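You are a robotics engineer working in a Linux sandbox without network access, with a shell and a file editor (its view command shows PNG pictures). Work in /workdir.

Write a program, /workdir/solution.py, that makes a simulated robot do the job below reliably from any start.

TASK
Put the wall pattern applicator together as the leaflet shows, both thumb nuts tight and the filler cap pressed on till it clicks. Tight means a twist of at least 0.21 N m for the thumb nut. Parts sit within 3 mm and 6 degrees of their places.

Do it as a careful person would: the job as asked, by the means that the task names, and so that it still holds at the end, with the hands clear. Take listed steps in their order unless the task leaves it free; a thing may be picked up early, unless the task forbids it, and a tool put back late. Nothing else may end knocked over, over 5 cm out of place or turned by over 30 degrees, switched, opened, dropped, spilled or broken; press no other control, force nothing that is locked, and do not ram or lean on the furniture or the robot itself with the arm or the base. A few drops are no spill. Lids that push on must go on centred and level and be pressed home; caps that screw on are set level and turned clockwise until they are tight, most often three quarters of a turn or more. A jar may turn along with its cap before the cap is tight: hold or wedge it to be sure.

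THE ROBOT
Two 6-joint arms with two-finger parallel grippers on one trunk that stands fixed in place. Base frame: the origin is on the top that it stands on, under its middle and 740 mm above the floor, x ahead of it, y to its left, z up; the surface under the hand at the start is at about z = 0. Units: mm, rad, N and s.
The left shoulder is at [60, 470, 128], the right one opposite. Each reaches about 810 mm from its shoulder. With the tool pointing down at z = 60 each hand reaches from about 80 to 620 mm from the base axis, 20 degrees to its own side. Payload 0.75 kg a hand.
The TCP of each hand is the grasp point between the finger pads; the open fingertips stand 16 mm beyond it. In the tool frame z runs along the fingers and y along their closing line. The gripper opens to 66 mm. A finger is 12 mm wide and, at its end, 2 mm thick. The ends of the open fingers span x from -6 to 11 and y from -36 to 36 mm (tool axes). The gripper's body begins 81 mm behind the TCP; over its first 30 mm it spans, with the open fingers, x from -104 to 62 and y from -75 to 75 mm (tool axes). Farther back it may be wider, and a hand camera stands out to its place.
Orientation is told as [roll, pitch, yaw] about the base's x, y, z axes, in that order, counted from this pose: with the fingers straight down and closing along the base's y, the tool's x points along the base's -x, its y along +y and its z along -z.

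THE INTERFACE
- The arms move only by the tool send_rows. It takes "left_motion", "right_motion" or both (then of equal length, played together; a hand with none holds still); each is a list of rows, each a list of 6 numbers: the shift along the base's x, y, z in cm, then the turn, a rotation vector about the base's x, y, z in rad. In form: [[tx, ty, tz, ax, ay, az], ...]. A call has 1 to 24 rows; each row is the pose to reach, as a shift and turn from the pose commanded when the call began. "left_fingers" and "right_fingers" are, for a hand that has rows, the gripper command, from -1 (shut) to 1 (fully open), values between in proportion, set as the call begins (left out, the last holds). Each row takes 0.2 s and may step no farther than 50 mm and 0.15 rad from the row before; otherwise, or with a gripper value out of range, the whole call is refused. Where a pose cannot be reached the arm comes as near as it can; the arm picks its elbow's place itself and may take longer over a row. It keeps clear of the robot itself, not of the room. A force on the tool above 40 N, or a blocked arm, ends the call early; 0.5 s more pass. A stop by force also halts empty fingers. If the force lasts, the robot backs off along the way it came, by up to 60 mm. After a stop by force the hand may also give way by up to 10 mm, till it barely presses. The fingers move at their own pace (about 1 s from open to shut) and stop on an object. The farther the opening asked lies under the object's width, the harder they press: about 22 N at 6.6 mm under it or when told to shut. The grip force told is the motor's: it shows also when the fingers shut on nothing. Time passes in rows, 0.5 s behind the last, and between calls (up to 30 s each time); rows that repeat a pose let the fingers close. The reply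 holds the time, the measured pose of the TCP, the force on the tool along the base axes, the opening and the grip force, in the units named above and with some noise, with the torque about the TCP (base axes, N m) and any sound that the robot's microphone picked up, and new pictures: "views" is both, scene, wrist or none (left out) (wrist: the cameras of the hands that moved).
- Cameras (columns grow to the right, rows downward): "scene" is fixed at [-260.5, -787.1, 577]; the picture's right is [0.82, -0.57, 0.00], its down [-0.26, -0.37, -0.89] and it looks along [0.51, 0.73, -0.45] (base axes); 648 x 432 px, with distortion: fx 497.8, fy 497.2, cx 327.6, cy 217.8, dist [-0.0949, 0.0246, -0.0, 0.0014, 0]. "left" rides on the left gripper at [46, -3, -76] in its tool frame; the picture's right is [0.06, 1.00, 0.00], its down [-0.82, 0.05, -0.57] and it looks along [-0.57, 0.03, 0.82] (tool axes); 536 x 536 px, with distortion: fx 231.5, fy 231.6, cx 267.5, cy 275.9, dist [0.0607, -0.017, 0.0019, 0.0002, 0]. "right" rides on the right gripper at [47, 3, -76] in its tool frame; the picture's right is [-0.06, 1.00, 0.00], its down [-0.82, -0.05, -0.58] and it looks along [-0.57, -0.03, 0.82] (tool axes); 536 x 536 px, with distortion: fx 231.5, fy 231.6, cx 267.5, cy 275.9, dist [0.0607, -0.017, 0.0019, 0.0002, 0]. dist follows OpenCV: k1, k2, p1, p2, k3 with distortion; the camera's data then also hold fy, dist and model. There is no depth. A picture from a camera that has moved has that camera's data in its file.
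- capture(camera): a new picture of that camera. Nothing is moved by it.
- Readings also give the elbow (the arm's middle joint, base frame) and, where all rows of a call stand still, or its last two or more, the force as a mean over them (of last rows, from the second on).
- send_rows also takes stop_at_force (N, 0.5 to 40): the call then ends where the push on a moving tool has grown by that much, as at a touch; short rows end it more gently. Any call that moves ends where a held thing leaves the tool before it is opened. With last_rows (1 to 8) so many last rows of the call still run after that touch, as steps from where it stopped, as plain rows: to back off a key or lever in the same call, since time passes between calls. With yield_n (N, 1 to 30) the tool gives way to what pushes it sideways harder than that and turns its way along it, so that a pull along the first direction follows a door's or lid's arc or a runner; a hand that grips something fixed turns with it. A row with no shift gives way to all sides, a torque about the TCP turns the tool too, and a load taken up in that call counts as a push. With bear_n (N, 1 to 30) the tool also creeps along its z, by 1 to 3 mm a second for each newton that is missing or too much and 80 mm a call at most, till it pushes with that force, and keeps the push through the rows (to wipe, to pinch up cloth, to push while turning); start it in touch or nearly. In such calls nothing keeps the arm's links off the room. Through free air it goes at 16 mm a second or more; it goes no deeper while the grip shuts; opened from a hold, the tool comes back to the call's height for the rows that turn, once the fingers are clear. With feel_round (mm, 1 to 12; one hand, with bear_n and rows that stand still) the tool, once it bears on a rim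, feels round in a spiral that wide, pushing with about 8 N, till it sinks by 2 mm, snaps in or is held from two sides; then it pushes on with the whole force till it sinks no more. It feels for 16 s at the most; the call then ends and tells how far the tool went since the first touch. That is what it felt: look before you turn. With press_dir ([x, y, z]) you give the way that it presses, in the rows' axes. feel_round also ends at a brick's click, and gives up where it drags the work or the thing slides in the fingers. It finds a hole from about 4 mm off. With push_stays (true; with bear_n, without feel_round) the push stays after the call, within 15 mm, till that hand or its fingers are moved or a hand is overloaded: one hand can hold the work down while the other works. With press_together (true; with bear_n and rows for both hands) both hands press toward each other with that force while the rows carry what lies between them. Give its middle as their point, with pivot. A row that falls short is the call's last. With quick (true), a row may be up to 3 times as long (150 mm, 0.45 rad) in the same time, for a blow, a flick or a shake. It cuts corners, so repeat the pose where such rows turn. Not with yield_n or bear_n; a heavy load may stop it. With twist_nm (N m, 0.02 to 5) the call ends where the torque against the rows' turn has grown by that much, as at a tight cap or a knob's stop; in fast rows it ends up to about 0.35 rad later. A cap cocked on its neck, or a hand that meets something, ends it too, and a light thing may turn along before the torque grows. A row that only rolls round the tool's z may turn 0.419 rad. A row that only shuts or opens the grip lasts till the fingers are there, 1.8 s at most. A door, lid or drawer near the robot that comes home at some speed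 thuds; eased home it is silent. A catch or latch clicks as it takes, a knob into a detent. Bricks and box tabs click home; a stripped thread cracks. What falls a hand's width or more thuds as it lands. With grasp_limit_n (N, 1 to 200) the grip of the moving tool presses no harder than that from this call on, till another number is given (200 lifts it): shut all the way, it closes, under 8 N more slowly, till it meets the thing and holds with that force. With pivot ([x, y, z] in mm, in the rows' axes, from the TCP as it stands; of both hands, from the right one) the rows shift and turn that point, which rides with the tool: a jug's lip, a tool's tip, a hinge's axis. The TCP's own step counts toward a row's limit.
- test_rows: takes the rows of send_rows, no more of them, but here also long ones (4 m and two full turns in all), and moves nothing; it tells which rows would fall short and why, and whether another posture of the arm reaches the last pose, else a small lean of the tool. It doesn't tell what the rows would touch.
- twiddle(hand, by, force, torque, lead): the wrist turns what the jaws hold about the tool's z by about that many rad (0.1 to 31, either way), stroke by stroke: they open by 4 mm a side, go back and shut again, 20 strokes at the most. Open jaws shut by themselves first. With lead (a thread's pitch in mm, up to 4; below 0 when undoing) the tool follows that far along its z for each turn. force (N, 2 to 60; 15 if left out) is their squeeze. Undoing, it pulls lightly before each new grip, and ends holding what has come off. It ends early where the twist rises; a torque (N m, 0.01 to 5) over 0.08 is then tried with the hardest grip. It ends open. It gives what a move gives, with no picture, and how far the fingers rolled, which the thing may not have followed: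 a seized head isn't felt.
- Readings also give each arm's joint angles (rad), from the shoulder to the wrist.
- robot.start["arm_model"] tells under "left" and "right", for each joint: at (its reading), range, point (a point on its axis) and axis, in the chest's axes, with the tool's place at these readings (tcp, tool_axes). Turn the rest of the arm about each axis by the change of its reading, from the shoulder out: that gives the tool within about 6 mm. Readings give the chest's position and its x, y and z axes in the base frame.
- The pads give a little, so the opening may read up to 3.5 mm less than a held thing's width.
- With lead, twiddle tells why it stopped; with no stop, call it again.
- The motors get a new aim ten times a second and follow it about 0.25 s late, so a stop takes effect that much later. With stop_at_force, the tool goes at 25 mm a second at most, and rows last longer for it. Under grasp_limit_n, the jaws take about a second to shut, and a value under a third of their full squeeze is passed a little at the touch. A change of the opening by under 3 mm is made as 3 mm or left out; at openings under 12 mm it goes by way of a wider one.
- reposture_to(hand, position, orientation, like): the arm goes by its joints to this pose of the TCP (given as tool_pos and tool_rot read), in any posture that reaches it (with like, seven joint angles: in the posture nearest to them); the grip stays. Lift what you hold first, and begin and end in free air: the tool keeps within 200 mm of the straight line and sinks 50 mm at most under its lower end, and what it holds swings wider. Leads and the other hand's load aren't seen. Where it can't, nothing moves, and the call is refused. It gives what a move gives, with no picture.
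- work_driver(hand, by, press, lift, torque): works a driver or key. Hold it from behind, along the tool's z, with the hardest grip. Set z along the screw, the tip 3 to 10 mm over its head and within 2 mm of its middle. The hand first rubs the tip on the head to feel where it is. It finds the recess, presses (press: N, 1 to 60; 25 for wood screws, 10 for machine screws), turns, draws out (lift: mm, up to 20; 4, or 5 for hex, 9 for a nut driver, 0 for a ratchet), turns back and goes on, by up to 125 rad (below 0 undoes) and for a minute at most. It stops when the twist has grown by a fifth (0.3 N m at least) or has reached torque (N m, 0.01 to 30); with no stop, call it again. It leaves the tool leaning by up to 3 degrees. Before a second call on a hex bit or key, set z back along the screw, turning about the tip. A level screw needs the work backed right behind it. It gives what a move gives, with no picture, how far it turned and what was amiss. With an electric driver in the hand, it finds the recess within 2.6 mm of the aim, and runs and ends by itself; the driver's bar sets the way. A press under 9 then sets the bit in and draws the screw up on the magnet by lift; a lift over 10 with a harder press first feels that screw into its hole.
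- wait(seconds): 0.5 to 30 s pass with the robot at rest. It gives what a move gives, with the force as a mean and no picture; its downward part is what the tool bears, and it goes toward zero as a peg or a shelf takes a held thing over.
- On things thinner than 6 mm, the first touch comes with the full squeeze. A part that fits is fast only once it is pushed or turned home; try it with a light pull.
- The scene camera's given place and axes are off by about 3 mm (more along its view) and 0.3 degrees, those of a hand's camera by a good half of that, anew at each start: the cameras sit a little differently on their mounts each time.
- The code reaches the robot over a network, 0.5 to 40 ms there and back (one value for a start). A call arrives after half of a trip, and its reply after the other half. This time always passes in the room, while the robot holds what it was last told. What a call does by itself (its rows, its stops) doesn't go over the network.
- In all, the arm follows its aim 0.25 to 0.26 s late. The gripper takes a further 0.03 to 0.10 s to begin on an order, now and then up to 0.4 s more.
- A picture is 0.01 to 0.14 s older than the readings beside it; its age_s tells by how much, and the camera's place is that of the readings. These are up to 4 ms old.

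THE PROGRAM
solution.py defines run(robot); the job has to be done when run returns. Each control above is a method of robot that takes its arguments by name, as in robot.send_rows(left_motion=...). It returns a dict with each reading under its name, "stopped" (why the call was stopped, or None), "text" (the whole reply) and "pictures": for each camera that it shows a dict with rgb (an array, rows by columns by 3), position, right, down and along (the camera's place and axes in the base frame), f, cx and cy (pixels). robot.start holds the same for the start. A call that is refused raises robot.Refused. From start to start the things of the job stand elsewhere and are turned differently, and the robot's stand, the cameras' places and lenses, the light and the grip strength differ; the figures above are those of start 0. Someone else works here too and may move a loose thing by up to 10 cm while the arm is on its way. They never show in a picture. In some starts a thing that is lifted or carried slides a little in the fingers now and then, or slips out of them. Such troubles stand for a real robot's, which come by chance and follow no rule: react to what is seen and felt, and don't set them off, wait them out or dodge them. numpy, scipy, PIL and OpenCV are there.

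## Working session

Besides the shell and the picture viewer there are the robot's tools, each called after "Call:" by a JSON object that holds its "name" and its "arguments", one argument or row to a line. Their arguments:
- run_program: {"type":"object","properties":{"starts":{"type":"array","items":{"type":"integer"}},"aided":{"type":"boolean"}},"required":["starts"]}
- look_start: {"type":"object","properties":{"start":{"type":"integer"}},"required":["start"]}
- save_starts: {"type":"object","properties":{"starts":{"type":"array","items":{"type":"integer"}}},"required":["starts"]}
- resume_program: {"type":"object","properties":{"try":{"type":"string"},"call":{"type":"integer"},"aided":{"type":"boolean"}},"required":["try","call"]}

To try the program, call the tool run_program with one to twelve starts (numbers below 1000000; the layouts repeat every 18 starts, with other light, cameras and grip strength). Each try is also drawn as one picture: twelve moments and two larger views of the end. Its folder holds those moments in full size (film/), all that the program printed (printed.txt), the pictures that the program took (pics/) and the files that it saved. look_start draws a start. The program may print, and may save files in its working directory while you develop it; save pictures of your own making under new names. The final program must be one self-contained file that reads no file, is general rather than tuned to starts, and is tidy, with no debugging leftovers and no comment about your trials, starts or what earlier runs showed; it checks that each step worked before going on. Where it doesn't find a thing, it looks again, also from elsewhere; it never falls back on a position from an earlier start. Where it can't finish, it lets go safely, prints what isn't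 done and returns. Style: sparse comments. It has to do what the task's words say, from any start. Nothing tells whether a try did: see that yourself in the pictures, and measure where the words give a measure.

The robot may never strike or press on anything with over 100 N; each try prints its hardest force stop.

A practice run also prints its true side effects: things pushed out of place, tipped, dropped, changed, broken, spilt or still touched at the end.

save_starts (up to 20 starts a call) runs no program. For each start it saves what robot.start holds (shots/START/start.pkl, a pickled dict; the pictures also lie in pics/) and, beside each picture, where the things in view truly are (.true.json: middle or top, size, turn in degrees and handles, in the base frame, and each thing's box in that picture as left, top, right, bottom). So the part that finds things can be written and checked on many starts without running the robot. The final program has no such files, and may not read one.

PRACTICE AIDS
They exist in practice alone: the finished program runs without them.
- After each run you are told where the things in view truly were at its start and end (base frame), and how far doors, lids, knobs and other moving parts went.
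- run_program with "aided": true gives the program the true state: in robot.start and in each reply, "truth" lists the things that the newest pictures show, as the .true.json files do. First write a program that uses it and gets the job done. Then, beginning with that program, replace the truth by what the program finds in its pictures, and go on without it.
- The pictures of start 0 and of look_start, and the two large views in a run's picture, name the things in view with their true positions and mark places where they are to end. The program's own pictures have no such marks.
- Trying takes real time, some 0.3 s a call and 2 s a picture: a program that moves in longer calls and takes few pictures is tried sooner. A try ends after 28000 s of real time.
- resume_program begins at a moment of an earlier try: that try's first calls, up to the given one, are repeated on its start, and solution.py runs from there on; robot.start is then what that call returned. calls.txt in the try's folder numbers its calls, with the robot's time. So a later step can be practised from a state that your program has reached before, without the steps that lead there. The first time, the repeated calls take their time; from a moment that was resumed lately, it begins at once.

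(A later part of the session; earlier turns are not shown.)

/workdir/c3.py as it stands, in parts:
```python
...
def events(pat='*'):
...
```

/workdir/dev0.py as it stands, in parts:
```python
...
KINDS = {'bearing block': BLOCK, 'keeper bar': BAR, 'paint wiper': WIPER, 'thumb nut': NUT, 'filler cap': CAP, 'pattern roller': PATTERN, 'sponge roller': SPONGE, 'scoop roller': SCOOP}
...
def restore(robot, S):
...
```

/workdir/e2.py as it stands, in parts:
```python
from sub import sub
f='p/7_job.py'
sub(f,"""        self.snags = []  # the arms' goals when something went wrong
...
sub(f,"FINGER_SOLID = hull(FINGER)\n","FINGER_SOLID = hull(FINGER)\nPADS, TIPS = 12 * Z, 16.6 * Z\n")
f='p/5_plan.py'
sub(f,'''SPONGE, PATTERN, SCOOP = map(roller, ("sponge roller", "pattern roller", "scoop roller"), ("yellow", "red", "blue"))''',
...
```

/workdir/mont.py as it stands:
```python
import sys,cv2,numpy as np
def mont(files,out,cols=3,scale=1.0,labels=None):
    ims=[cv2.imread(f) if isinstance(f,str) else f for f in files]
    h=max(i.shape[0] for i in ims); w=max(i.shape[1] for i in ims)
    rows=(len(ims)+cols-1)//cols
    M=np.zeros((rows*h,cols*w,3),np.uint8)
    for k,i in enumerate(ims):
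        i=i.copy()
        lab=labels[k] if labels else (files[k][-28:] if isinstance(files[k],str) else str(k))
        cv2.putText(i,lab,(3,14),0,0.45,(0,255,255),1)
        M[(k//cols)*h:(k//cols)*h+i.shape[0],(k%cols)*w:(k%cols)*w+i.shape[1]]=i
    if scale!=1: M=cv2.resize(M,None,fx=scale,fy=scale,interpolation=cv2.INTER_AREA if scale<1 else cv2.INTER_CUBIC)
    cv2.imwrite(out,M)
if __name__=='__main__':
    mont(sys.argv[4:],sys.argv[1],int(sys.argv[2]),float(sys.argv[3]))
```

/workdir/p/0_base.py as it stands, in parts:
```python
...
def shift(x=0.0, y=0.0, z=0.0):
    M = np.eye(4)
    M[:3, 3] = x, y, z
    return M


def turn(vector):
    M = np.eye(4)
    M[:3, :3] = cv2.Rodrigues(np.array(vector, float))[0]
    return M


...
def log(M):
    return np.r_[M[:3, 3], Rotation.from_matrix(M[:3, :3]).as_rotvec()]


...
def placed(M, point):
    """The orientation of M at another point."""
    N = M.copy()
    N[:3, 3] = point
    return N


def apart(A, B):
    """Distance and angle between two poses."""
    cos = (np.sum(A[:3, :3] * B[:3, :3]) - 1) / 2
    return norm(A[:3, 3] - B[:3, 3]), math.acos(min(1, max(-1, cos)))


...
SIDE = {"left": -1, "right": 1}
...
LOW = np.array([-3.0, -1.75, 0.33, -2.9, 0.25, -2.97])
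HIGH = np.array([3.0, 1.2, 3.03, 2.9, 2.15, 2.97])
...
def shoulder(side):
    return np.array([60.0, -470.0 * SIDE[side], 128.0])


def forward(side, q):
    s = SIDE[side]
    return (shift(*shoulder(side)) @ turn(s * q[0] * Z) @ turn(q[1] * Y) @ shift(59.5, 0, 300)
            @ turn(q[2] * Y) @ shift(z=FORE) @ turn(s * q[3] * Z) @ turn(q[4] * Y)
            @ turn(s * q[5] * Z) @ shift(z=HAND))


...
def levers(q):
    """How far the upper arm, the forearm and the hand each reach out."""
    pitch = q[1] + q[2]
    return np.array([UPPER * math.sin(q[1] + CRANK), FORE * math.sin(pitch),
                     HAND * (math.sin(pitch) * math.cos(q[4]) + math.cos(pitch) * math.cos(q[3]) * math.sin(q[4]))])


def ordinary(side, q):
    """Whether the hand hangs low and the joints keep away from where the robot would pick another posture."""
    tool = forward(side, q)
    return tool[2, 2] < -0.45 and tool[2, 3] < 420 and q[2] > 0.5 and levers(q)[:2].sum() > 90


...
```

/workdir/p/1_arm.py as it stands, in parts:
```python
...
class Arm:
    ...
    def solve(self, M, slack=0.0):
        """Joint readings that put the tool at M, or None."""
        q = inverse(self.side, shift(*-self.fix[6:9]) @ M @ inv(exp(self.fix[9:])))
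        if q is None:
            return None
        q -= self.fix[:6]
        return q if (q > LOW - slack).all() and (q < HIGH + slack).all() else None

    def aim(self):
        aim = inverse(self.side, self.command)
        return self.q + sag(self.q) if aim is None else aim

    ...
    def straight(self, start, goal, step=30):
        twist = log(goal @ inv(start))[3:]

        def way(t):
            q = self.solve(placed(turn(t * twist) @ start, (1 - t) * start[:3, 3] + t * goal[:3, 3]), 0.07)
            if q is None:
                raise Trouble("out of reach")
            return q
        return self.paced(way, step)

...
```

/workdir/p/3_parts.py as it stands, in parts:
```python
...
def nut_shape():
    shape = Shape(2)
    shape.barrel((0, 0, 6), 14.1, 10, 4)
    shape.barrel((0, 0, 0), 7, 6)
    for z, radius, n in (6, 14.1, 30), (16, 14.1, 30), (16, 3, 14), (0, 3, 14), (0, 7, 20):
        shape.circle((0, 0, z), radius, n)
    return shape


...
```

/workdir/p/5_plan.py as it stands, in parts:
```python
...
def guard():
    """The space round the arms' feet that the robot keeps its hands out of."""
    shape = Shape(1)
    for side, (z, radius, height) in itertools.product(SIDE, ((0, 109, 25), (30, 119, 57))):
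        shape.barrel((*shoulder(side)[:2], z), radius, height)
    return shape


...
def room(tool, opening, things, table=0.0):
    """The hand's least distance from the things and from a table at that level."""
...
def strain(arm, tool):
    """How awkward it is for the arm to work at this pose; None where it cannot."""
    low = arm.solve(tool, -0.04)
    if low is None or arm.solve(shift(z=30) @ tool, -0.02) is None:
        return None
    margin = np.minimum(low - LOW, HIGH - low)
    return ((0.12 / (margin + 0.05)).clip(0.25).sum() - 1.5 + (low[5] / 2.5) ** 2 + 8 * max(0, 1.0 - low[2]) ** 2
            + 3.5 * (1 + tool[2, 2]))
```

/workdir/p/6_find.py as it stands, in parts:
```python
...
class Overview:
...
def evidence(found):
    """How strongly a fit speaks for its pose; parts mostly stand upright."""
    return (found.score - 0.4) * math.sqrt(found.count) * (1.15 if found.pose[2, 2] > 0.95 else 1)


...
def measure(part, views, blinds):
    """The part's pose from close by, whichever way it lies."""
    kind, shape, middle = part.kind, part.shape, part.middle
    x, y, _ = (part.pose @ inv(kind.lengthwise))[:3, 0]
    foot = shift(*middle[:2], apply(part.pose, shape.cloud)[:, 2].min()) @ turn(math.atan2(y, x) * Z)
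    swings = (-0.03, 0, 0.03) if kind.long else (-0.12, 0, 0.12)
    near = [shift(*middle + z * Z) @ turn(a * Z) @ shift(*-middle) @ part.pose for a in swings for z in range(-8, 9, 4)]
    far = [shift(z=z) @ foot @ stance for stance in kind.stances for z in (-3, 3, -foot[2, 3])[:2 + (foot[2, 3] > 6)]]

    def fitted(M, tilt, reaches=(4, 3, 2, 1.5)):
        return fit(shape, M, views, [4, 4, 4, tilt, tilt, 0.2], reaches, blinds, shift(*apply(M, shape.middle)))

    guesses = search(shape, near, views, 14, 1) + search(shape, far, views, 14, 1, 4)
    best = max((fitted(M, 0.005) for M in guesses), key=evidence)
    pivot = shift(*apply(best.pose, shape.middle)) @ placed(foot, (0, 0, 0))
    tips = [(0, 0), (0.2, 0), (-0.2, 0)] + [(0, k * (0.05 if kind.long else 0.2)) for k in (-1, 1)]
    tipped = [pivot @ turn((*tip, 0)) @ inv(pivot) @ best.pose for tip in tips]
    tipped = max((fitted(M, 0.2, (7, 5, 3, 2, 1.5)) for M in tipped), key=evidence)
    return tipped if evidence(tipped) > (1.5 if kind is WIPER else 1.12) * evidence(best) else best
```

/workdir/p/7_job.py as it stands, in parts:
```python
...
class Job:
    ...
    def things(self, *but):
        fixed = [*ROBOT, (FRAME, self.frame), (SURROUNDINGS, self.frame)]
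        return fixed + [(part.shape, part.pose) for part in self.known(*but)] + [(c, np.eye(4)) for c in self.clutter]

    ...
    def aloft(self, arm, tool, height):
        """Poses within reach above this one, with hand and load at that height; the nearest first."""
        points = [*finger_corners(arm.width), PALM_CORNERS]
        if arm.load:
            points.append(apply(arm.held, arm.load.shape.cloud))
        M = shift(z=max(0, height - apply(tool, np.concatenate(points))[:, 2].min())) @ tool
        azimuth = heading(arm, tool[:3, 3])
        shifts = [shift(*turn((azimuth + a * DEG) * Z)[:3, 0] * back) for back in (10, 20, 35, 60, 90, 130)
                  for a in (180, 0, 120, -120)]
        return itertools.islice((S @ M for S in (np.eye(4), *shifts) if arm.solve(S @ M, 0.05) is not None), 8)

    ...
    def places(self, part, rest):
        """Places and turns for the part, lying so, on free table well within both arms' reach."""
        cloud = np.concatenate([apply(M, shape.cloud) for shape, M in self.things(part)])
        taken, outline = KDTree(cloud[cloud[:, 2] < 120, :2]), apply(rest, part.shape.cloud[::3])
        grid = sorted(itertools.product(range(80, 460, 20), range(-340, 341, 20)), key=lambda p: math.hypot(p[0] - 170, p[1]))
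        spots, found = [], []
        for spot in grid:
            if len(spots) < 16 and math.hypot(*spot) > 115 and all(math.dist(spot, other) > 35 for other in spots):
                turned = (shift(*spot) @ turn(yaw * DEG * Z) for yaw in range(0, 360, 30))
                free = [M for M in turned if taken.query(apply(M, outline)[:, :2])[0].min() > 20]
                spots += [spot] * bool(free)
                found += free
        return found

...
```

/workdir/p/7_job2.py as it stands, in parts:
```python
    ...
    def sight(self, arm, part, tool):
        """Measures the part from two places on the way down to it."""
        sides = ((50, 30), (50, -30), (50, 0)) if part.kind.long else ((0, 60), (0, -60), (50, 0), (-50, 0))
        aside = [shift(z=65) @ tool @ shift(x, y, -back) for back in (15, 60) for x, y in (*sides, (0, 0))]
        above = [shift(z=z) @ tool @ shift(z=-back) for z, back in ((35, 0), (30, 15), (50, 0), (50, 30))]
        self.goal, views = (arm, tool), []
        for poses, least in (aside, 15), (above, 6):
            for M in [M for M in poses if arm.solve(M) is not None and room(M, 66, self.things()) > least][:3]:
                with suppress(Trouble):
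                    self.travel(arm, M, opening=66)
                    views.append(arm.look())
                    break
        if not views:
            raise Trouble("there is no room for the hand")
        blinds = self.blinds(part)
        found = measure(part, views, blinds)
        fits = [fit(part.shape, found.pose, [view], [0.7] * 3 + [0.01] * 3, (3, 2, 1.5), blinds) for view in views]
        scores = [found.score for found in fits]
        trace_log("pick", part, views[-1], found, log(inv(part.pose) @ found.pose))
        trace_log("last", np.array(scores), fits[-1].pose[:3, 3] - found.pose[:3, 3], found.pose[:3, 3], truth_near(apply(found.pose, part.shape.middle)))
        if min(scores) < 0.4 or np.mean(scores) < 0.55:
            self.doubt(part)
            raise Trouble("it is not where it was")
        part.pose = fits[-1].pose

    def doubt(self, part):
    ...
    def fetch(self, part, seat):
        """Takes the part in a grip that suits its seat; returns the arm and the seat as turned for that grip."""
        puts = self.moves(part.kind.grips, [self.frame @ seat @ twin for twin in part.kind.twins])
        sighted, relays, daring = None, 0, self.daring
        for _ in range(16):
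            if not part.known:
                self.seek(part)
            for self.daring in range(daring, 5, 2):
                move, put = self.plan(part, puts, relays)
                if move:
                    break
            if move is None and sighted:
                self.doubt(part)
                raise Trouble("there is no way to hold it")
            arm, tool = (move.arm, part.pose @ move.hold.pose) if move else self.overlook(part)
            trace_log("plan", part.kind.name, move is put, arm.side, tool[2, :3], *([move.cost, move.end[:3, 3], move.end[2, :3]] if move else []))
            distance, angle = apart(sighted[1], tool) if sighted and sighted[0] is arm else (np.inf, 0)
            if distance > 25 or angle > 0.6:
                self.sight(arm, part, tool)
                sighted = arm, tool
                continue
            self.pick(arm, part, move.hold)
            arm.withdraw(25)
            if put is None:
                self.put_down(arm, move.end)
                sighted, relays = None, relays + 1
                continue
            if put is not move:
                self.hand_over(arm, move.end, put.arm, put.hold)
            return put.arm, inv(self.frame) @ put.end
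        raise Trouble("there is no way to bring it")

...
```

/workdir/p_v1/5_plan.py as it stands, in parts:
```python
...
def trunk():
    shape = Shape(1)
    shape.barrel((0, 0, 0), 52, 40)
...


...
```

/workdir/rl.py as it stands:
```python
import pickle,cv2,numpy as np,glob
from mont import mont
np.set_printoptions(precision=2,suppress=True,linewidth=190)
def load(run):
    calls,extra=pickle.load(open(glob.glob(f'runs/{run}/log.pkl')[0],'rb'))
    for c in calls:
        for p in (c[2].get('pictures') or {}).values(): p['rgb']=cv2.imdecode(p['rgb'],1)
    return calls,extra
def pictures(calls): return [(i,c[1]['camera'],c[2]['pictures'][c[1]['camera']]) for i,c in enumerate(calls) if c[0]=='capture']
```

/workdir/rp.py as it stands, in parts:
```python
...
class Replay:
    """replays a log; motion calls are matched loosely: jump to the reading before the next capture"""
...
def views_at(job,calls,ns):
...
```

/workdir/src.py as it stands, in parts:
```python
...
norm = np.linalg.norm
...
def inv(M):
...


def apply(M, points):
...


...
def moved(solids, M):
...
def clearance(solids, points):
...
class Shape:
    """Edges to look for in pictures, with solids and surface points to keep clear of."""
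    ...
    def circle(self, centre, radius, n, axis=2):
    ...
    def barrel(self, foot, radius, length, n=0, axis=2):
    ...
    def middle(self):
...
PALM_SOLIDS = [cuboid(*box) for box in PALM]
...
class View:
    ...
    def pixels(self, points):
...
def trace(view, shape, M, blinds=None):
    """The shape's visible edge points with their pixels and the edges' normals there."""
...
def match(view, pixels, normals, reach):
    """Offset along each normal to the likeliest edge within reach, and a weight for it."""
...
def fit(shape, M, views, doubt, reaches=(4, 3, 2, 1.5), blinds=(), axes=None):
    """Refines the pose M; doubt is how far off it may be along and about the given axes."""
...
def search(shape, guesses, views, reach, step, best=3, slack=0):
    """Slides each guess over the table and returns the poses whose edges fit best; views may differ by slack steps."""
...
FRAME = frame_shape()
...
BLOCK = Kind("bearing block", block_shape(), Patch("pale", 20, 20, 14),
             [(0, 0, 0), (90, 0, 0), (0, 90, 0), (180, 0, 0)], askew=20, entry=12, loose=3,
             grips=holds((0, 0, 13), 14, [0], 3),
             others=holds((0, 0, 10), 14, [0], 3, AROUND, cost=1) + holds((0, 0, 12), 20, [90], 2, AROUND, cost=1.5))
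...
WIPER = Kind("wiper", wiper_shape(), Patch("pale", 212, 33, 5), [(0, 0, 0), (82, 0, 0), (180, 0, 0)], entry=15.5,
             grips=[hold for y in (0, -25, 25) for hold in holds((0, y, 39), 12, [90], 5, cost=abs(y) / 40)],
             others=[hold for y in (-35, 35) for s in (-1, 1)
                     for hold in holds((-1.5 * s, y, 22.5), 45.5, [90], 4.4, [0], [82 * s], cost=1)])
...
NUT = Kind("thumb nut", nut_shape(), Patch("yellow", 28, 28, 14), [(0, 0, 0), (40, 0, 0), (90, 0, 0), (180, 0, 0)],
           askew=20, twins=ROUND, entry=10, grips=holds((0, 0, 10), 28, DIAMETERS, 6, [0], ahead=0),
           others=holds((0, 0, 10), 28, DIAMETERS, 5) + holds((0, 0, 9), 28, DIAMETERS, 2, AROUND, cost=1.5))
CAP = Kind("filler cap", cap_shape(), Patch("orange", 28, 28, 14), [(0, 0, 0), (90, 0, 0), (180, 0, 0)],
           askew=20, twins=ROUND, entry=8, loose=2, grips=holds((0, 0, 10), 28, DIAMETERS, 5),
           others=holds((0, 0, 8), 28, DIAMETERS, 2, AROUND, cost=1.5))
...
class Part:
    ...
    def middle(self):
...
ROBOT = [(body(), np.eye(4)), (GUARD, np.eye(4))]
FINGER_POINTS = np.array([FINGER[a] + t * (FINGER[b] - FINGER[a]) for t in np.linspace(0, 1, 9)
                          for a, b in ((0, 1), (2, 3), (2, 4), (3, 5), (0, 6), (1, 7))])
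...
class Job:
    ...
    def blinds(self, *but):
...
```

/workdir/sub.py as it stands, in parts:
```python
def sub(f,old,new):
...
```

```bash
cd /workdir && cat > m33.py <<'E'
import pickle,re,collections
from src import *
np.set_printoptions(precision=1,suppress=True,linewidth=170)
D=pickle.load(open('runs/030_start0/keep.pkl','rb'))
D=[(o,M,g,'body' in t,t) for o,M,g,t in D if t.startswith('every') or re.match(r"right hand would fall short: row 2 \(row 2: the arm would meet the robot's body",t)]
for lo in range(-6,40,4): 
    S=[d for d in D if lo<=d[2]<lo+4];print(lo,len(S),sum(d[3] for d in S),end=' | ')
print()
def parts(M,o):
    f=FINGER_POINTS+o/2*Y;F=apply(M,np.r_[f,f*[1,-1,1]])
    def d(P,r,h): return np.hypot(np.maximum(norm(P[:,:2],axis=1)-r,0),np.maximum(P[:,2]-h,0)).min()
    return F,d(F,52,40),d(F,28,400)
for o,M,g,b,t in sorted([d for d in D if d[3]],key=lambda d:-d[2])[:22]:
    F,a,c=parts(M,o);cl=apply(inv(M),ROBOT[0][0].cloud)
    print(o,'g',round(g,1),'tcp r,z',round(norm(M[:2,3])),round(M[2,3]),'fing',round(a),round(c),'palm',np.array([clearance([s],cl) for s in PALM_SOLIDS]),re.search('short by (\S+)',t)[1])
E
python3 m33.py 2>&1 | tail -24
```

```text
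  print(o,'g',round(g,1),'tcp r,z',round(norm(M[:2,3])),round(M[2,3]),'fing',round(a),round(c),'palm',np.array([clearance([s],cl) for s in PALM_SOLIDS]),re.search('short by (\S+)',t)[1])
-6 89 39 | -2 64 16 | 2 96 6 | 6 91 1 | 10 101 0 | 14 69 1 | 18 83 0 | 22 59 0 | 26 47 0 | 30 42 0 | 34 36 0 | 38 16 0 | 
30 g 14.6 tcp r,z 134 122 fing 95 73 palm [44.  14.6 98.2 41.2] 5.0
66 g 6.8 tcp r,z 141 102 fing 85 62 palm [35.2  6.8 89.2 14.4] 7.0
66 g 5.4 tcp r,z 147 88 fing 80 82 palm [ 69.7   5.4 104.9  68.2] 14.0
66 g 5.0 tcp r,z 73 47 fing 6 6 palm [11.3 53.  40.4 38. ] 7.0
30 g 3.7 tcp r,z 86 29 fing 5 23 palm [ 7.  40.4 43.5 38.4] 3.0
66 g 3.2 tcp r,z 90 11 fing 4 21 palm [ 9.   6.8 45.   6.6] 5.0
66 g 3.2 tcp r,z 78 38 fing 7 5 palm [ 8.7 38.  44.1 38. ] 5.0
30 g 2.1 tcp r,z 99 17 fing 9 33 palm [ 2.1 35.9 34.7 35.3] 4.0
30 g 1.3 tcp r,z 61 60 fing 1 19 palm [47.8 18.9 62.9 60. ] 6.0
66 g 1.3 tcp r,z 91 42 fing 1 24 palm [19.2 61.4 50.5 42.5] 3.0
66 g 1.1 tcp r,z 56 36 fing 4 1 palm [15.  57.5 29.9 36.9] 12.0
66 g 0.9 tcp r,z 100 29 fing 1 19 palm [ 0.9 49.9 43.6 35.3] 3.0
30 g 0.5 tcp r,z 58 44 fing 1 3 palm [ 2.1 32.5 31.5 32.7] 13.0
66 g 0.3 tcp r,z 94 14 fing 0 22 palm [ 6.6 20.1 40.5 13.3] 8.0
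66 g -0.2 tcp r,z 98 26 fing 0 21 palm [ 5.6  5.1 40.4 11.3] 8.0
66 g -0.5 tcp r,z 66 77 fing 36 0 palm [ 3.1 41.4 37.4 35.3] 9.0
66 g -0.7 tcp r,z 116 56 fing 49 70 palm [54.5 -0.7 77.7 55.1] 8.0
66 g -0.8 tcp r,z 74 76 fing 24 10 palm [-0.8  6.5 54.5  2.7] 41.0
30 g -1.2 tcp r,z 57 14 fing 0 22 palm [18.   5.2 37.3 22.3] 5.0
30 g -1.5 tcp r,z 95 24 fing 1 25 palm [ 5.6 41.2  5.4 -1.5] 14.0
66 g -1.6 tcp r,z 68 34 fing 0 4 palm [14.  54.4 38.1 41.5] 18.0
66 g -1.7 tcp r,z 111 17 fing 36 55 palm [43.7 -0.4 71.2 42.9] 8.0
```

```bash
cd /workdir && cat sub.py && cat > e1.py <<'E'
from sub import sub
sub('p/0_base.py','''def ordinary(side, q):
    """Whether the hand hangs low and the joints keep away from where the robot would pick another posture."""
    tool = forward(side, q)
    return tool[2, 2] < -0.45 and tool[2, 3] < 420 and q[2] > 0.5 and levers(q)[:2].sum() > 90
''','''def sound(side, q):
    """Whether the elbow is still bent and the forearm keeps off the trunk."""
    foot, way = shoulder(side)[:2], np.array([math.cos(q[0]), SIDE[side] * math.sin(q[0])])
    return q[2] > 0.45 and norm(foot + min(-foot @ way, levers(q)[:2].sum()) * way) > 62


def ordinary(side, q):
    """Whether the hand hangs low and the joints keep away from where the robot would pick another posture."""
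    tool = forward(side, q)
    return sound(side, q) and tool[2, 2] < -0.45 and tool[2, 3] < 420 and levers(q)[:2].sum() > 90
''')
sub('p/1_arm.py','''    def aim(self):
''','''    def reaches(self, M, slack=0.0):
        q = self.solve(M, slack)
        return q is not None and sound(self.side, q)

    def aim(self):
''')
sub('p/1_arm.py','''        twist = log(goal @ inv(start))[3:]

        def way(t):
            q = self.solve(placed(turn(t * twist) @ start, (1 - t) * start[:3, 3] + t * goal[:3, 3]), 0.07)
''','''        twist = log(goal @ inv(start))[3:]
        slack = np.max([np.full(6, 0.06), LOW - self.q, self.q - HIGH], 0) + 0.01

        def way(t):
            q = self.solve(placed(turn(t * twist) @ start, (1 - t) * start[:3, 3] + t * goal[:3, 3]), slack)
''')
sub('p/7_job.py','''for S in (np.eye(4), *shifts) if arm.solve(S @ M, 0.05) is not None), 8)''','''for S in (np.eye(4), *shifts) if arm.reaches(S @ M, 0.05)), 8)''')
sub('p/7_job2.py','''if arm.solve(M) is not None and room(M, 66, self.things()) > least][:3]''','''if arm.reaches(M) and room(M, 66, self.things()) > least][:3]''')
sub('p/5_plan.py','''    """The space round the arms' feet that the robot keeps its hands out of."""
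    shape = Shape(1)
''','''    """The space round its trunk and its arms' feet that the robot keeps its hands out of."""
    shape = Shape(1)
    shape.barrel((0, 0, 0), 58, 46)
    shape.barrel((0, 0, 0), 35, 400)
''')
sub('p/5_plan.py','''    if low is None or arm.solve(shift(z=30) @ tool, -0.02) is None:
        return None
    margin = np.minimum(low - LOW, HIGH - low)
    return ((0.12 / (margin + 0.05)).clip(0.25).sum() - 1.5 + (low[5] / 2.5) ** 2 + 8 * max(0, 1.0 - low[2]) ** 2
            + 3.5 * (1 + tool[2, 2]))
''','''    if low is None or not sound(arm.side, low) or arm.solve(shift(z=30) @ tool, -0.02) is None:
        return None
    margin = np.minimum(low - LOW, HIGH - low)
    gap = room(forward(arm.side, low), 36, ROBOT[1:], -np.inf) if norm(tool[:2, 3]) < 135 else np.inf
    return ((0.12 / (margin + 0.05)).clip(0.25).sum() - 1.5 + (low[5] / 2.5) ** 2 + 8 * max(0, 1.0 - low[2]) ** 2
            + 3.5 * (1 + tool[2, 2]) + 0.25 * max(0, 12 - gap))
''')
sub('p/7_job.py','''key=lambda p: math.hypot(p[0] - 170, p[1]))''','''key=lambda p: math.hypot(p[0] - 190, p[1]))''')
sub('p/7_job.py','''math.hypot(*spot) > 115 and''','''math.hypot(*spot) > 145 and''')
sub('p/7_job2.py','''        sighted, relays, daring = None, 0, self.daring
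''','''        sighted, relays, daring = [], 0, self.daring
''')
sub('p/7_job2.py','''            distance, angle = apart(sighted[1], tool) if sighted and sighted[0] is arm else (np.inf, 0)
            if distance > 25 or angle > 0.6:
                self.sight(arm, part, tool)
                sighted = arm, tool
                continue
''','''            gaps = [apart(M, tool) if other is arm else (np.inf, 0) for other, M in sighted]
            if not gaps or gaps[-1][0] > 25 or gaps[-1][1] > 0.6:
                before = part.pose
                self.sight(arm, part, tool)
                sighted.append((arm, tool))
                # what is measured depends a little on the posture, so a move that comes up again is kept
                again = any(distance < 50 and angle < 0.2 for distance, angle in [*gaps[:-1]])
                if not (move and again and apart(before, part.pose)[1] < 0.25):
                    continue
''')
sub('p/7_job2.py','''                sighted, relays = None, relays + 1
''','''                sighted, relays = [], relays + 1
''')
sub('p/7_job2.py','''[*gaps[:-1]]''','''gaps[:-1]''')
sub('p/7_job2.py','''        part.pose = fits[-1].pose
''','''        part.pose = min((fits[-1].pose @ twin for twin in part.kind.twins), key=lambda M: apart(M, part.pose)[1])
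''')
E
python3 e1.py && python3 build.py dev0.py dev1.py && cat m31.py | head -20; ls v/c3_* | wc -l
```

```text
def sub(f,old,new):
    s=open(f).read();assert s.count(old)==1,(s.count(old),old);open(f,'w').write(s.replace(old,new))
from c3 import *
for run,n,job,part,views,T,pose in events():
    if not part.kind.long and (T is None or T['tilt']>10 or pose[2,2]<.9):
        L=open(f'runs/{run}/log.txt').read().split('\n');l=[l for l in L if l.startswith(f'{n} last')][0].split('[')[1 if run>'029' else 0][:12]
        print(run[9:],n,part.kind.name[-4:],len(views),'prior',part.pose[2,:3].round(1),'got',pose[2,:3].round(1),'bot %.0f'%apply(pose,part.shape.cloud)[:,2].min(),l,T and (T['centre'][2],T['tilt']))
20
```

```bash
cd /workdir && cat > c4.py <<'E'
from c3 import *
out=[];k=0
for run,n,job,part,views,T,pose in events():
    if part.kind.long: continue
    top=T is None or T['tilt']>10 or pose[2,2]<.9
    k+=1
    if top and part.kind is not BLOCK: print(run[9:],n,part.kind.name[-3:],len(views),'prior',part.pose[:3,2].round(1),'got',pose[:3,2].round(1),'bot %.0f'%apply(pose,part.shape.cloud)[:,2].min(),T and (T['centre'][2],T['yaw'],T['tilt']))
print(k)
E
python3 c4.py 2>&1 | tail -50 | sed 's/  */ /g'
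```

```text
235 850 nut 2 prior [-0.3 1. -0. ] got [-0.3 1. -0. ] bot 1 (14.0, 18.0, 90)
235 898 nut 2 prior [-0.2 0.6 0.8] got [-0.2 0.6 0.8] bot 1 (11.0, -99.0, 42)
238 601 nut 2 prior [0.5 0.4 0.8] got [0.5 0.4 0.8] bot 1 (11.0, 110.0, 42)
238 717 nut 2 prior [-0. 0. -1.] got [ 0. -0.1 1. ] bot -6 None
238 722 nut 2 prior [ 0. -0.1 1. ] got [-0. -0. 1.] bot -6 (8.0, 80.0, 180)
238 870 cap 2 prior [-0. -0. -1.] got [-0. -0. -1.] bot -0 (8.0, -120.0, 180)
238 895 cap 2 prior [-0. -0. -1.] got [-0. -0. -1.] bot 1 (8.0, -3.0, 180)
238 920 cap 2 prior [-0. 1. 0.] got [ 0. 1. -0.] bot -13 (14.0, 11.0, 97)
238 935 cap 2 prior [ 0. -1. 0.] got [-0. -1. 0.1] bot 1 (14.0, 11.0, 97)
238 1014 cap 2 prior [-0. -1. 0.1] got [-0. -1. 0.1] bot -1 (14.0, 13.0, 97)
238 1087 cap 2 prior [-0. -1. 0.1] got [-0.1 -1. 0.1] bot -0 (14.0, 4.0, 97)
238 1162 cap 2 prior [-0. 0. 1.] got [-0. -0. -1.] bot 2 (8.0, 33.0, 180)
238 1168 cap 2 prior [-0. -0. -1.] got [-0. -0. -1.] bot 1 (8.0, 33.0, 180)
238 1194 cap 2 prior [ 0.5 0.9 -0. ] got [ 0.5 0.8 -0.1] bot 1 (14.0, 150.0, 97)
241 964 nut 2 prior [ 0. -0. -1.] got [0. 0. 1.] bot -4 None
241 969 nut 2 prior [ 0. -0. 1.] got [ 0. -0. -1.] bot 1 None
241 973 nut 2 prior [ 0. -0. -1.] got [ 0. -0. -1.] bot 0 (8.0, -108.0, 180)
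241 1002 nut 2 prior [-1. 0. 0.] got [-1. 0. 0.] bot 2 (14.0, 90.0, 90)
242 843 nut 2 prior [-0. 0. -1.] got [-0. 0. -1.] bot 2 (8.0, 32.0, 180)
242 869 nut 2 prior [ 0.5 0.9 -0. ] got [0.5 0.9 0. ] bot 1 (14.0, 150.0, 90)
479
```

```bash
cd /workdir && cat > c5.py <<'E'
from c3 import *
W=[('238',717),('238',722),('241',964),('238',920),('238',935),('238',1087),('238',1194),('235',850)]
tiles=[]
for w in W:
  for run,n,job,part,views,T,pose in events('*'+w[0]):
    if n!=w[1]: continue
    row=[]
    for v in views:
        c=v.pixels(apply(pose,part.shape.middle));s=6
        A=np.array([[s,0,130-s*c[0]],[0,s,130-s*c[1]]]);im=cv2.warpAffine(v.rgb,A,(260,260),flags=cv2.INTER_CUBIC) if False else None
        s=3.5;A=np.array([[s,0,130-s*c[0]],[0,s,130-s*c[1]]]);im=cv2.warpAffine(v.rgb,A,(260,260),flags=cv2.INTER_CUBIC)
        _,px,_=trace(v,part.shape,pose,[])
        for p in px@A[:,:2].T+A[:,2]: cv2.circle(im,tuple(int(x) for x in p),1,(0,0,255),-1)
        cv2.putText(im,f'{w[0]} {n}',(4,14),0,.5,(0,0,0));row.append(im)
    tiles.append(np.vstack(row))
cv2.imwrite('v/a.png',np.vstack([np.hstack(tiles[:4]),np.hstack(tiles[4:])])[...,::-1])
E
python3 c5.py 2>&1 | tail -3
```

```text
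(no output)
```

View /workdir/v/a.png

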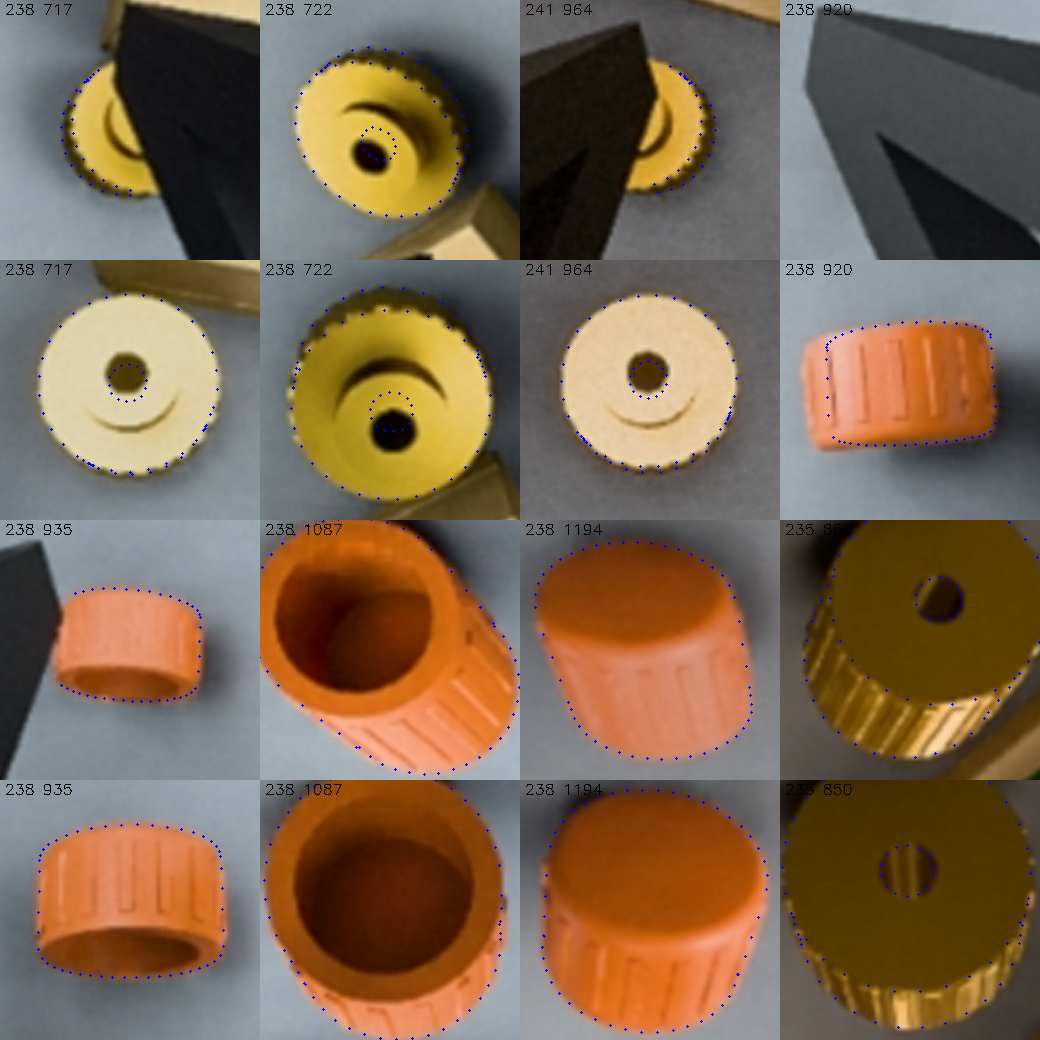

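```bash
cd /workdir && cat > e2.py <<'E'
from sub import sub
sub('p/3_parts.py','''    shape.barrel((0, 0, 0), 7, 6)
    for z, radius, n in (6, 14.1, 30), (16, 14.1, 30), (16, 3, 14), (0, 3, 14), (0, 7, 20):
''','''    shape.barrel((0, 0, 0), 7, 6, 2)
    for z, radius, n in (6, 14.1, 30), (16, 14.1, 30), (16, 3, 14), (0, 3, 14), (0, 7, 20), (6, 7, 20):
''')
sub('p/6_find.py','''    tipped = max((fitted(M, 0.2, (7, 5, 3, 2, 1.5)) for M in tipped), key=evidence)
    return tipped if evidence(tipped) > (1.5 if kind is WIPER else 1.12) * evidence(best) else best
''','''    tipped = max((fitted(M, 0.2, (7, 5, 3, 2, 1.5)) for M in tipped), key=evidence)
    if evidence(tipped) > (1.5 if kind is WIPER else 1.12) * evidence(best):
        best = tipped
    # end for end, a small part has much the same outline; the edges within it decide
    ends = [best.pose @ shift(z=2 * shape.middle[2] + z) @ turn(math.pi * X) for z in (0, 6, -6) if not kind.long]
    DBG.append([best, *(fitted(M, 0.02) for M in ends)])
    return max([best, *(fitted(M, 0.02) for M in ends)], key=lambda found: (found.score - 0.5) * found.count)
DBG = []
''')
E
python3 e2.py && python3 build.py dev0.py dev1.py && cat > c6.py <<'E'
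from c3 import *
out=[];k=0;half=int(sys.argv[1])
for run,n,job,part,views,T,pose in events():
    if part.kind.long: continue
    k+=1
    if k%2!=half or ('240' in run and T and T['tilt']>10 and k%10>1): continue
    f=measure(part,views,job.blinds(part));F=src.DBG[-1]
    out.append((run[9:],n,part.kind.name,T,pose,[(g.pose,g.score,g.count) for g in F]))
pickle.dump(out,open(f'v/c6_{half}.pkl','wb'))
E
time (echo 0 1 | OMP_NUM_THREADS=1 xargs -P2 -n1 python3 c6.py 2>&1 | tail -3)
cat > c7.py <<'E'
import pickle,numpy as np,math
D=pickle.load(open('v/c6_0.pkl','rb'))+pickle.load(open('v/c6_1.pkl','rb'));print(len(D))
for run,n,name,T,pose,F in sorted(D,key=lambda d:(d[2],d[0],d[1])):
    e=[(s-.5)*c for _,s,c in F];b=int(np.argmax(e));M=F[b][0];tilt=math.degrees(math.acos(np.clip(M[2,2],-1,1)))
    other=max(x for x,f in zip(e,F) if f[0][:3,2]@M[:3,2]<0)
    bad=T is not None and abs(tilt-T['tilt'])>25
    if bad or M[:3,2]@pose[:3,2]<.8 or e[b]-other<8: print(run,n,name[-4:],'BAD' if bad else '',T and T['tilt'],round(tilt),'chg' if M[:3,2]@pose[:3,2]<.8 else '',b,'%.2f/%d'%F[b][1:],'%.0f vs %.0f'%(e[b],other))
E
python3 c7.py | tail -40
```

```text
392
219 296 lock BAD 0 93  0 0.27/213 -50 vs -80
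234 243 lock  0 0  0 0.49/298 -2 vs -3
235 338 lock  90 99  0 0.88/133 50 vs 44
235 347 lock  90 78 chg 1 0.90/150 60 vs 60
235 359 lock  90 95 chg 0 0.86/169 61 vs 54
235 479 lock  90 95 chg 0 0.92/168 70 vs 67
235 499 lock  90 95 chg 1 0.89/160 63 vs 61
240 407 lock  90 90 chg 1 0.84/236 80 vs 79
240 526 lock  90 90  0 0.88/249 94 vs 89
240 585 lock  90 90  0 0.90/227 92 vs 87
240 744 lock  90 90  0 0.92/251 104 vs 99
241 217 lock BAD 0 179 chg 3 0.50/213 -0 vs -1
241 248 lock  None 91  0 0.54/76 3 vs 0
241 335 lock  None 89  0 0.89/19 8 vs 0
241 347 lock  90 85 chg 3 0.82/74 24 vs 21
241 354 lock  90 83 chg 1 0.51/180 1 vs -2
241 419 lock  None 78 chg 1 0.28/99 -22 vs -26
241 428 lock  None 88 chg 3 0.72/267 57 vs 33
241 440 lock  None 89 chg 0 0.58/162 13 vs -2
238 935  cap  97 96 chg 1 0.67/201 35 vs 30
238 1014  cap  97 97 chg 1 0.89/213 83 vs 40
238 1087  cap  97 97 chg 1 0.80/211 62 vs 39
238 717  nut  None 5  0 0.82/91 29 vs 27
238 722  nut BAD 180 0  0 0.72/132 29 vs 28
241 964  nut  None 180 chg 2 0.74/131 32 vs 31
241 969  nut  None 180  1 0.66/202 32 vs 30
241 973  nut BAD 180 1 chg 2 0.64/139 20 vs 7
242 843  nut BAD 180 1 chg 0 0.58/139 10 vs 3
real	3m44.935s
user	7m21.852s
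sys	0m0.505s
```

```bash
cd /workdir && cat > c7.py <<'E'
import pickle,numpy as np,math,sys
from src import *
D=pickle.load(open('v/c6_0.pkl','rb'))+pickle.load(open('v/c6_1.pkl','rb'))
for name in 'thumb nut','filler cap':
  sh={'thumb nut':NUT,'filler cap':CAP}[name].shape
  for run,n,nm,T,pose,F in sorted(D,key=lambda d:(d[2],d[0],d[1])):
    if nm!=name: continue
    if T and T['tilt']<5 and n%8: continue
    A=[f for f in F if f[0][:3,2]@F[0][0][:3,2]>0];B=[f for f in F if f[0][:3,2]@F[0][0][:3,2]<0]
    A,B=[max(S,key=lambda f:(f[1]-.35)*f[2]) for S in (A,B)]
    print(run,n,nm[-3:],T and T['tilt'],*['| z%.1f bot%.0f %d/%d'%(M[2,2],apply(M,sh.cloud)[:,2].min(),s*c,c) for M,s,c in (A,B)])
E
python3 c7.py | tail -40
```

```text
217 600 nut 0 | z1.0 bot1 125/133 | z-1.0 bot7 102/203
220 544 nut 0 | z1.0 bot1 125/133 | z-1.0 bot7 100/203
221 536 nut 0 | z1.0 bot-1 107/132 | z-1.0 bot5 77/201
221 640 nut 0 | z1.0 bot-0 93/133 | z-1.0 bot6 74/203
232 656 nut 0 | z1.0 bot-0 114/133 | z-1.0 bot5 89/202
235 850 nut 90 | z-0.0 bot1 87/133 | z-0.0 bot0 77/202
235 898 nut 42 | z0.8 bot1 116/131 | z-0.8 bot1 94/201
237 736 nut 0 | z1.0 bot1 110/133 | z-1.0 bot7 90/203
238 601 nut 42 | z0.8 bot1 115/132 | z-0.8 bot1 91/199
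238 717 nut None | z1.0 bot-6 75/91 | z-1.0 bot-1 91/129
238 722 nut 180 | z1.0 bot-6 95/132 | z-1.0 bot0 129/201
239 536 nut 0 | z1.0 bot1 124/132 | z-1.0 bot7 100/200
239 600 nut 0 | z1.0 bot1 101/133 | z-1.0 bot6 87/202
241 728 nut 0 | z1.0 bot-0 110/133 | z-1.0 bot5 89/202
241 800 nut 0 | z1.0 bot-2 114/129 | z-1.0 bot1 102/195
241 840 nut 0 | z1.0 bot-1 112/132 | z-1.0 bot5 92/202
241 964 nut None | z1.0 bot-4 77/93 | z-1.0 bot1 97/131
241 969 nut None | z1.0 bot-5 97/134 | z-1.0 bot0 133/202
241 973 nut 180 | z-1.0 bot0 105/197 | z1.0 bot-6 89/139
241 1002 nut 90 | z0.0 bot2 130/148 | z0.0 bot1 104/181
242 843 nut 180 | z1.0 bot-5 80/139 | z-1.0 bot2 100/196
242 869 nut 90 | z0.0 bot2 109/138 | z-0.0 bot1 86/155
236 608 cap 0 | z1.0 bot1 90/99 | z-1.0 bot-1 112/210
238 870 cap 180 | z-1.0 bot-0 188/210 | z1.0 bot1 91/99
238 895 cap 180 | z-1.0 bot1 114/120 | z1.0 bot2 57/61
238 920 cap 97 | z-0.0 bot-14 37/50 | z0.0 bot-7 52/107
238 935 cap 97 | z0.1 bot1 74/89 | z-0.1 bot1 135/201
238 1014 cap 97 | z0.1 bot-1 90/100 | z-0.1 bot-0 189/213
238 1087 cap 97 | z0.1 bot-0 89/100 | z-0.1 bot0 168/211
238 1162 cap 180 | z-1.0 bot2 181/211 | z1.0 bot3 89/100
238 1168 cap 180 | z-1.0 bot1 146/149 | z1.0 bot3 70/72
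238 1194 cap 97 | z-0.1 bot1 88/100 | z0.1 bot1 97/214
239 680 cap 0 | z1.0 bot1 50/50 | z-1.0 bot-2 63/106
243 912 cap 0 | z1.0 bot0 87/97 | z-1.0 bot-2 101/211
```

```bash
cd /workdir && cat > c8.py <<'E'
from rp import *
import glob,sys
out=[]
for d in sorted(glob.glob('runs/02[89]_*'))[int(sys.argv[1])::2]:
    calls,(LOG,SN)=pickle.load(open(d+'/log.pkl','rb'))
    for e in LOG:
        if e[1]!='load' or e[2] not in('thumb nut','filler cap','bearing block'): continue
        n=e[0];S=[s for s in SN.values() if s['call']<n][-1];r=Replay(calls);r.start=calls[S['call']][2];job=restore(r,S)
        v=views_at(job,calls,[n])[0];sh=KINDS[e[2]].shape;bl=moved(FRAME.solids,job.frame)
        f=lambda M:fit(sh,M,[v],[1.5,1.5,1.5,.02,.02,.02],(3,2,1.5),bl,shift(*apply(M,sh.middle)))
        A=f(e[7]);B=[f(e[7]@shift(z=2*sh.middle[2]+z)@turn(math.pi*X)) for z in (0,6,-6)];B=max(B,key=lambda g:(g.score-.3)*g.count)
        T=[t for t in calls[n][2].get('truth',[]) if t['name']==e[2] and norm(t['centre']-apply(e[7],sh.middle))<30]
        out.append((d[-3:],n,e[2],T and T[0]['tilt'],round(math.degrees(math.acos(e[7][2,2]))),round(A.score*A.count),A.count,round(B.score*B.count),B.count))
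pickle.dump(out,open(f'v/c8_{sys.argv[1]}.pkl','wb'))
E
echo 0 1 | OMP_NUM_THREADS=1 xargs -P2 -n1 python3 c8.py 2>&1 | tail -3; python3 - <<'E'
import pickle
D=pickle.load(open('/workdir/v/c8_0.pkl','rb'))+pickle.load(open('/workdir/v/c8_1.pkl','rb'))
for nm,t in ('thumb nut',.15),('filler cap',.4),('bearing block',.4):
    S=sorted(((a-t*b)-(c-t*d),r,n,T,tl,a,b,c,d) for r,n,k,T,tl,a,b,c,d in D if k==nm);print(nm,len(S),'median',S[len(S)//2][0])
    for s in S[:7]: print('  %.0f'%s[0],*s[1:])
E
```

```text
                            ^^^^^^^^^^^^^^^^^^^^^^^^^^^^^^^^
cv2.error: OpenCV(4.12.0) /io/opencv/modules/imgproc/src/imgwarp.cpp:1713: error: (-215:Assertion failed) dst.cols < SHRT_MAX && dst.rows < SHRT_MAX && src.cols < SHRT_MAX && src.rows < SHRT_MAX in function 'remap'
Traceback (most recent call last):
  File "<stdin>", line 2, in <module>
FileNotFoundError: [Errno 2] No such file or directory: '/workdir/v/c8_0.pkl'
```

```bash
cd /workdir && python3 - <<'E'
from sub import sub
sub('c8.py',"r=Replay(calls);r.start","p=calls[n][2]['pictures'][e[3]];p['rgb']=cv2.imdecode(p['rgb'],1) if p['rgb'].size<536*536*3 else p['rgb'];r=Replay(calls);r.start")
E
cat rl.py | head; echo 0 1 | OMP_NUM_THREADS=1 xargs -P2 -n1 python3 c8.py 2>&1 | tail -3; cat > c9.py <<'E'
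import pickle
D=pickle.load(open('/workdir/v/c8_0.pkl','rb'))+pickle.load(open('/workdir/v/c8_1.pkl','rb'))
for nm,t in ('thumb nut',.15),('filler cap',.4),('bearing block',.4):
    S=sorted(((a-t*b)-(c-t*d),r,n,T,tl,a,b,c,d) for r,n,k,T,tl,a,b,c,d in D if k==nm);print(nm,len(S),'median',S[len(S)//2][0])
    for s in S[:7]: print('  %.0f'%s[0],*s[1:])
E
python3 c9.py
```

```text
import pickle,cv2,numpy as np,glob
from mont import mont
np.set_printoptions(precision=2,suppress=True,linewidth=190)
def load(run):
    calls,extra=pickle.load(open(glob.glob(f'runs/{run}/log.pkl')[0],'rb'))
    for c in calls:
        for p in (c[2].get('pictures') or {}).values(): p['rgb']=cv2.imdecode(p['rgb'],1)
    return calls,extra
def pictures(calls): return [(i,c[1]['camera'],c[2]['pictures'][c[1]['camera']]) for i,c in enumerate(calls) if c[0]=='capture']
thumb nut 61 median 12.099999999999998
  -4 239 521 1 5 36 51 45 84
  -3 236 557 0 0 34 44 42 79
  2 238 737 179 1 31 44 34 78
  3 218 660 0 1 36 44 38 79
  3 238 614 3 0 35 36 36 65
  6 238 637 0 0 41 45 40 79
  6 230 538 1 1 36 43 35 78
filler cap 35 median 10.600000000000001
  -33 238 947 178 2 29 34 82 85
  -31 238 978 178 2 33 34 85 86
  -31 238 1057 178 2 28 31 80 83
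  -22 238 1150 177 2 35 37 75 83
  -16 238 1102 177 3 36 36 71 83
  -16 238 1131 177 2 34 36 69 83
  -14 238 1026 178 1 28 31 64 85
bearing block 175 median 10.400000000000006
  -13 243 431 0 26 27 112 20 63
  -4 218 86 0 1 49 70 44 48
  -4 242 116 1 1 48 69 42 45
  -2 227 310 1 0 59 86 51 60
  -2 243 457 1 0 48 71 40 47
  -0 217 228 2 0 56 73 47 50
  0 220 214 0 0 56 73 46 48
```

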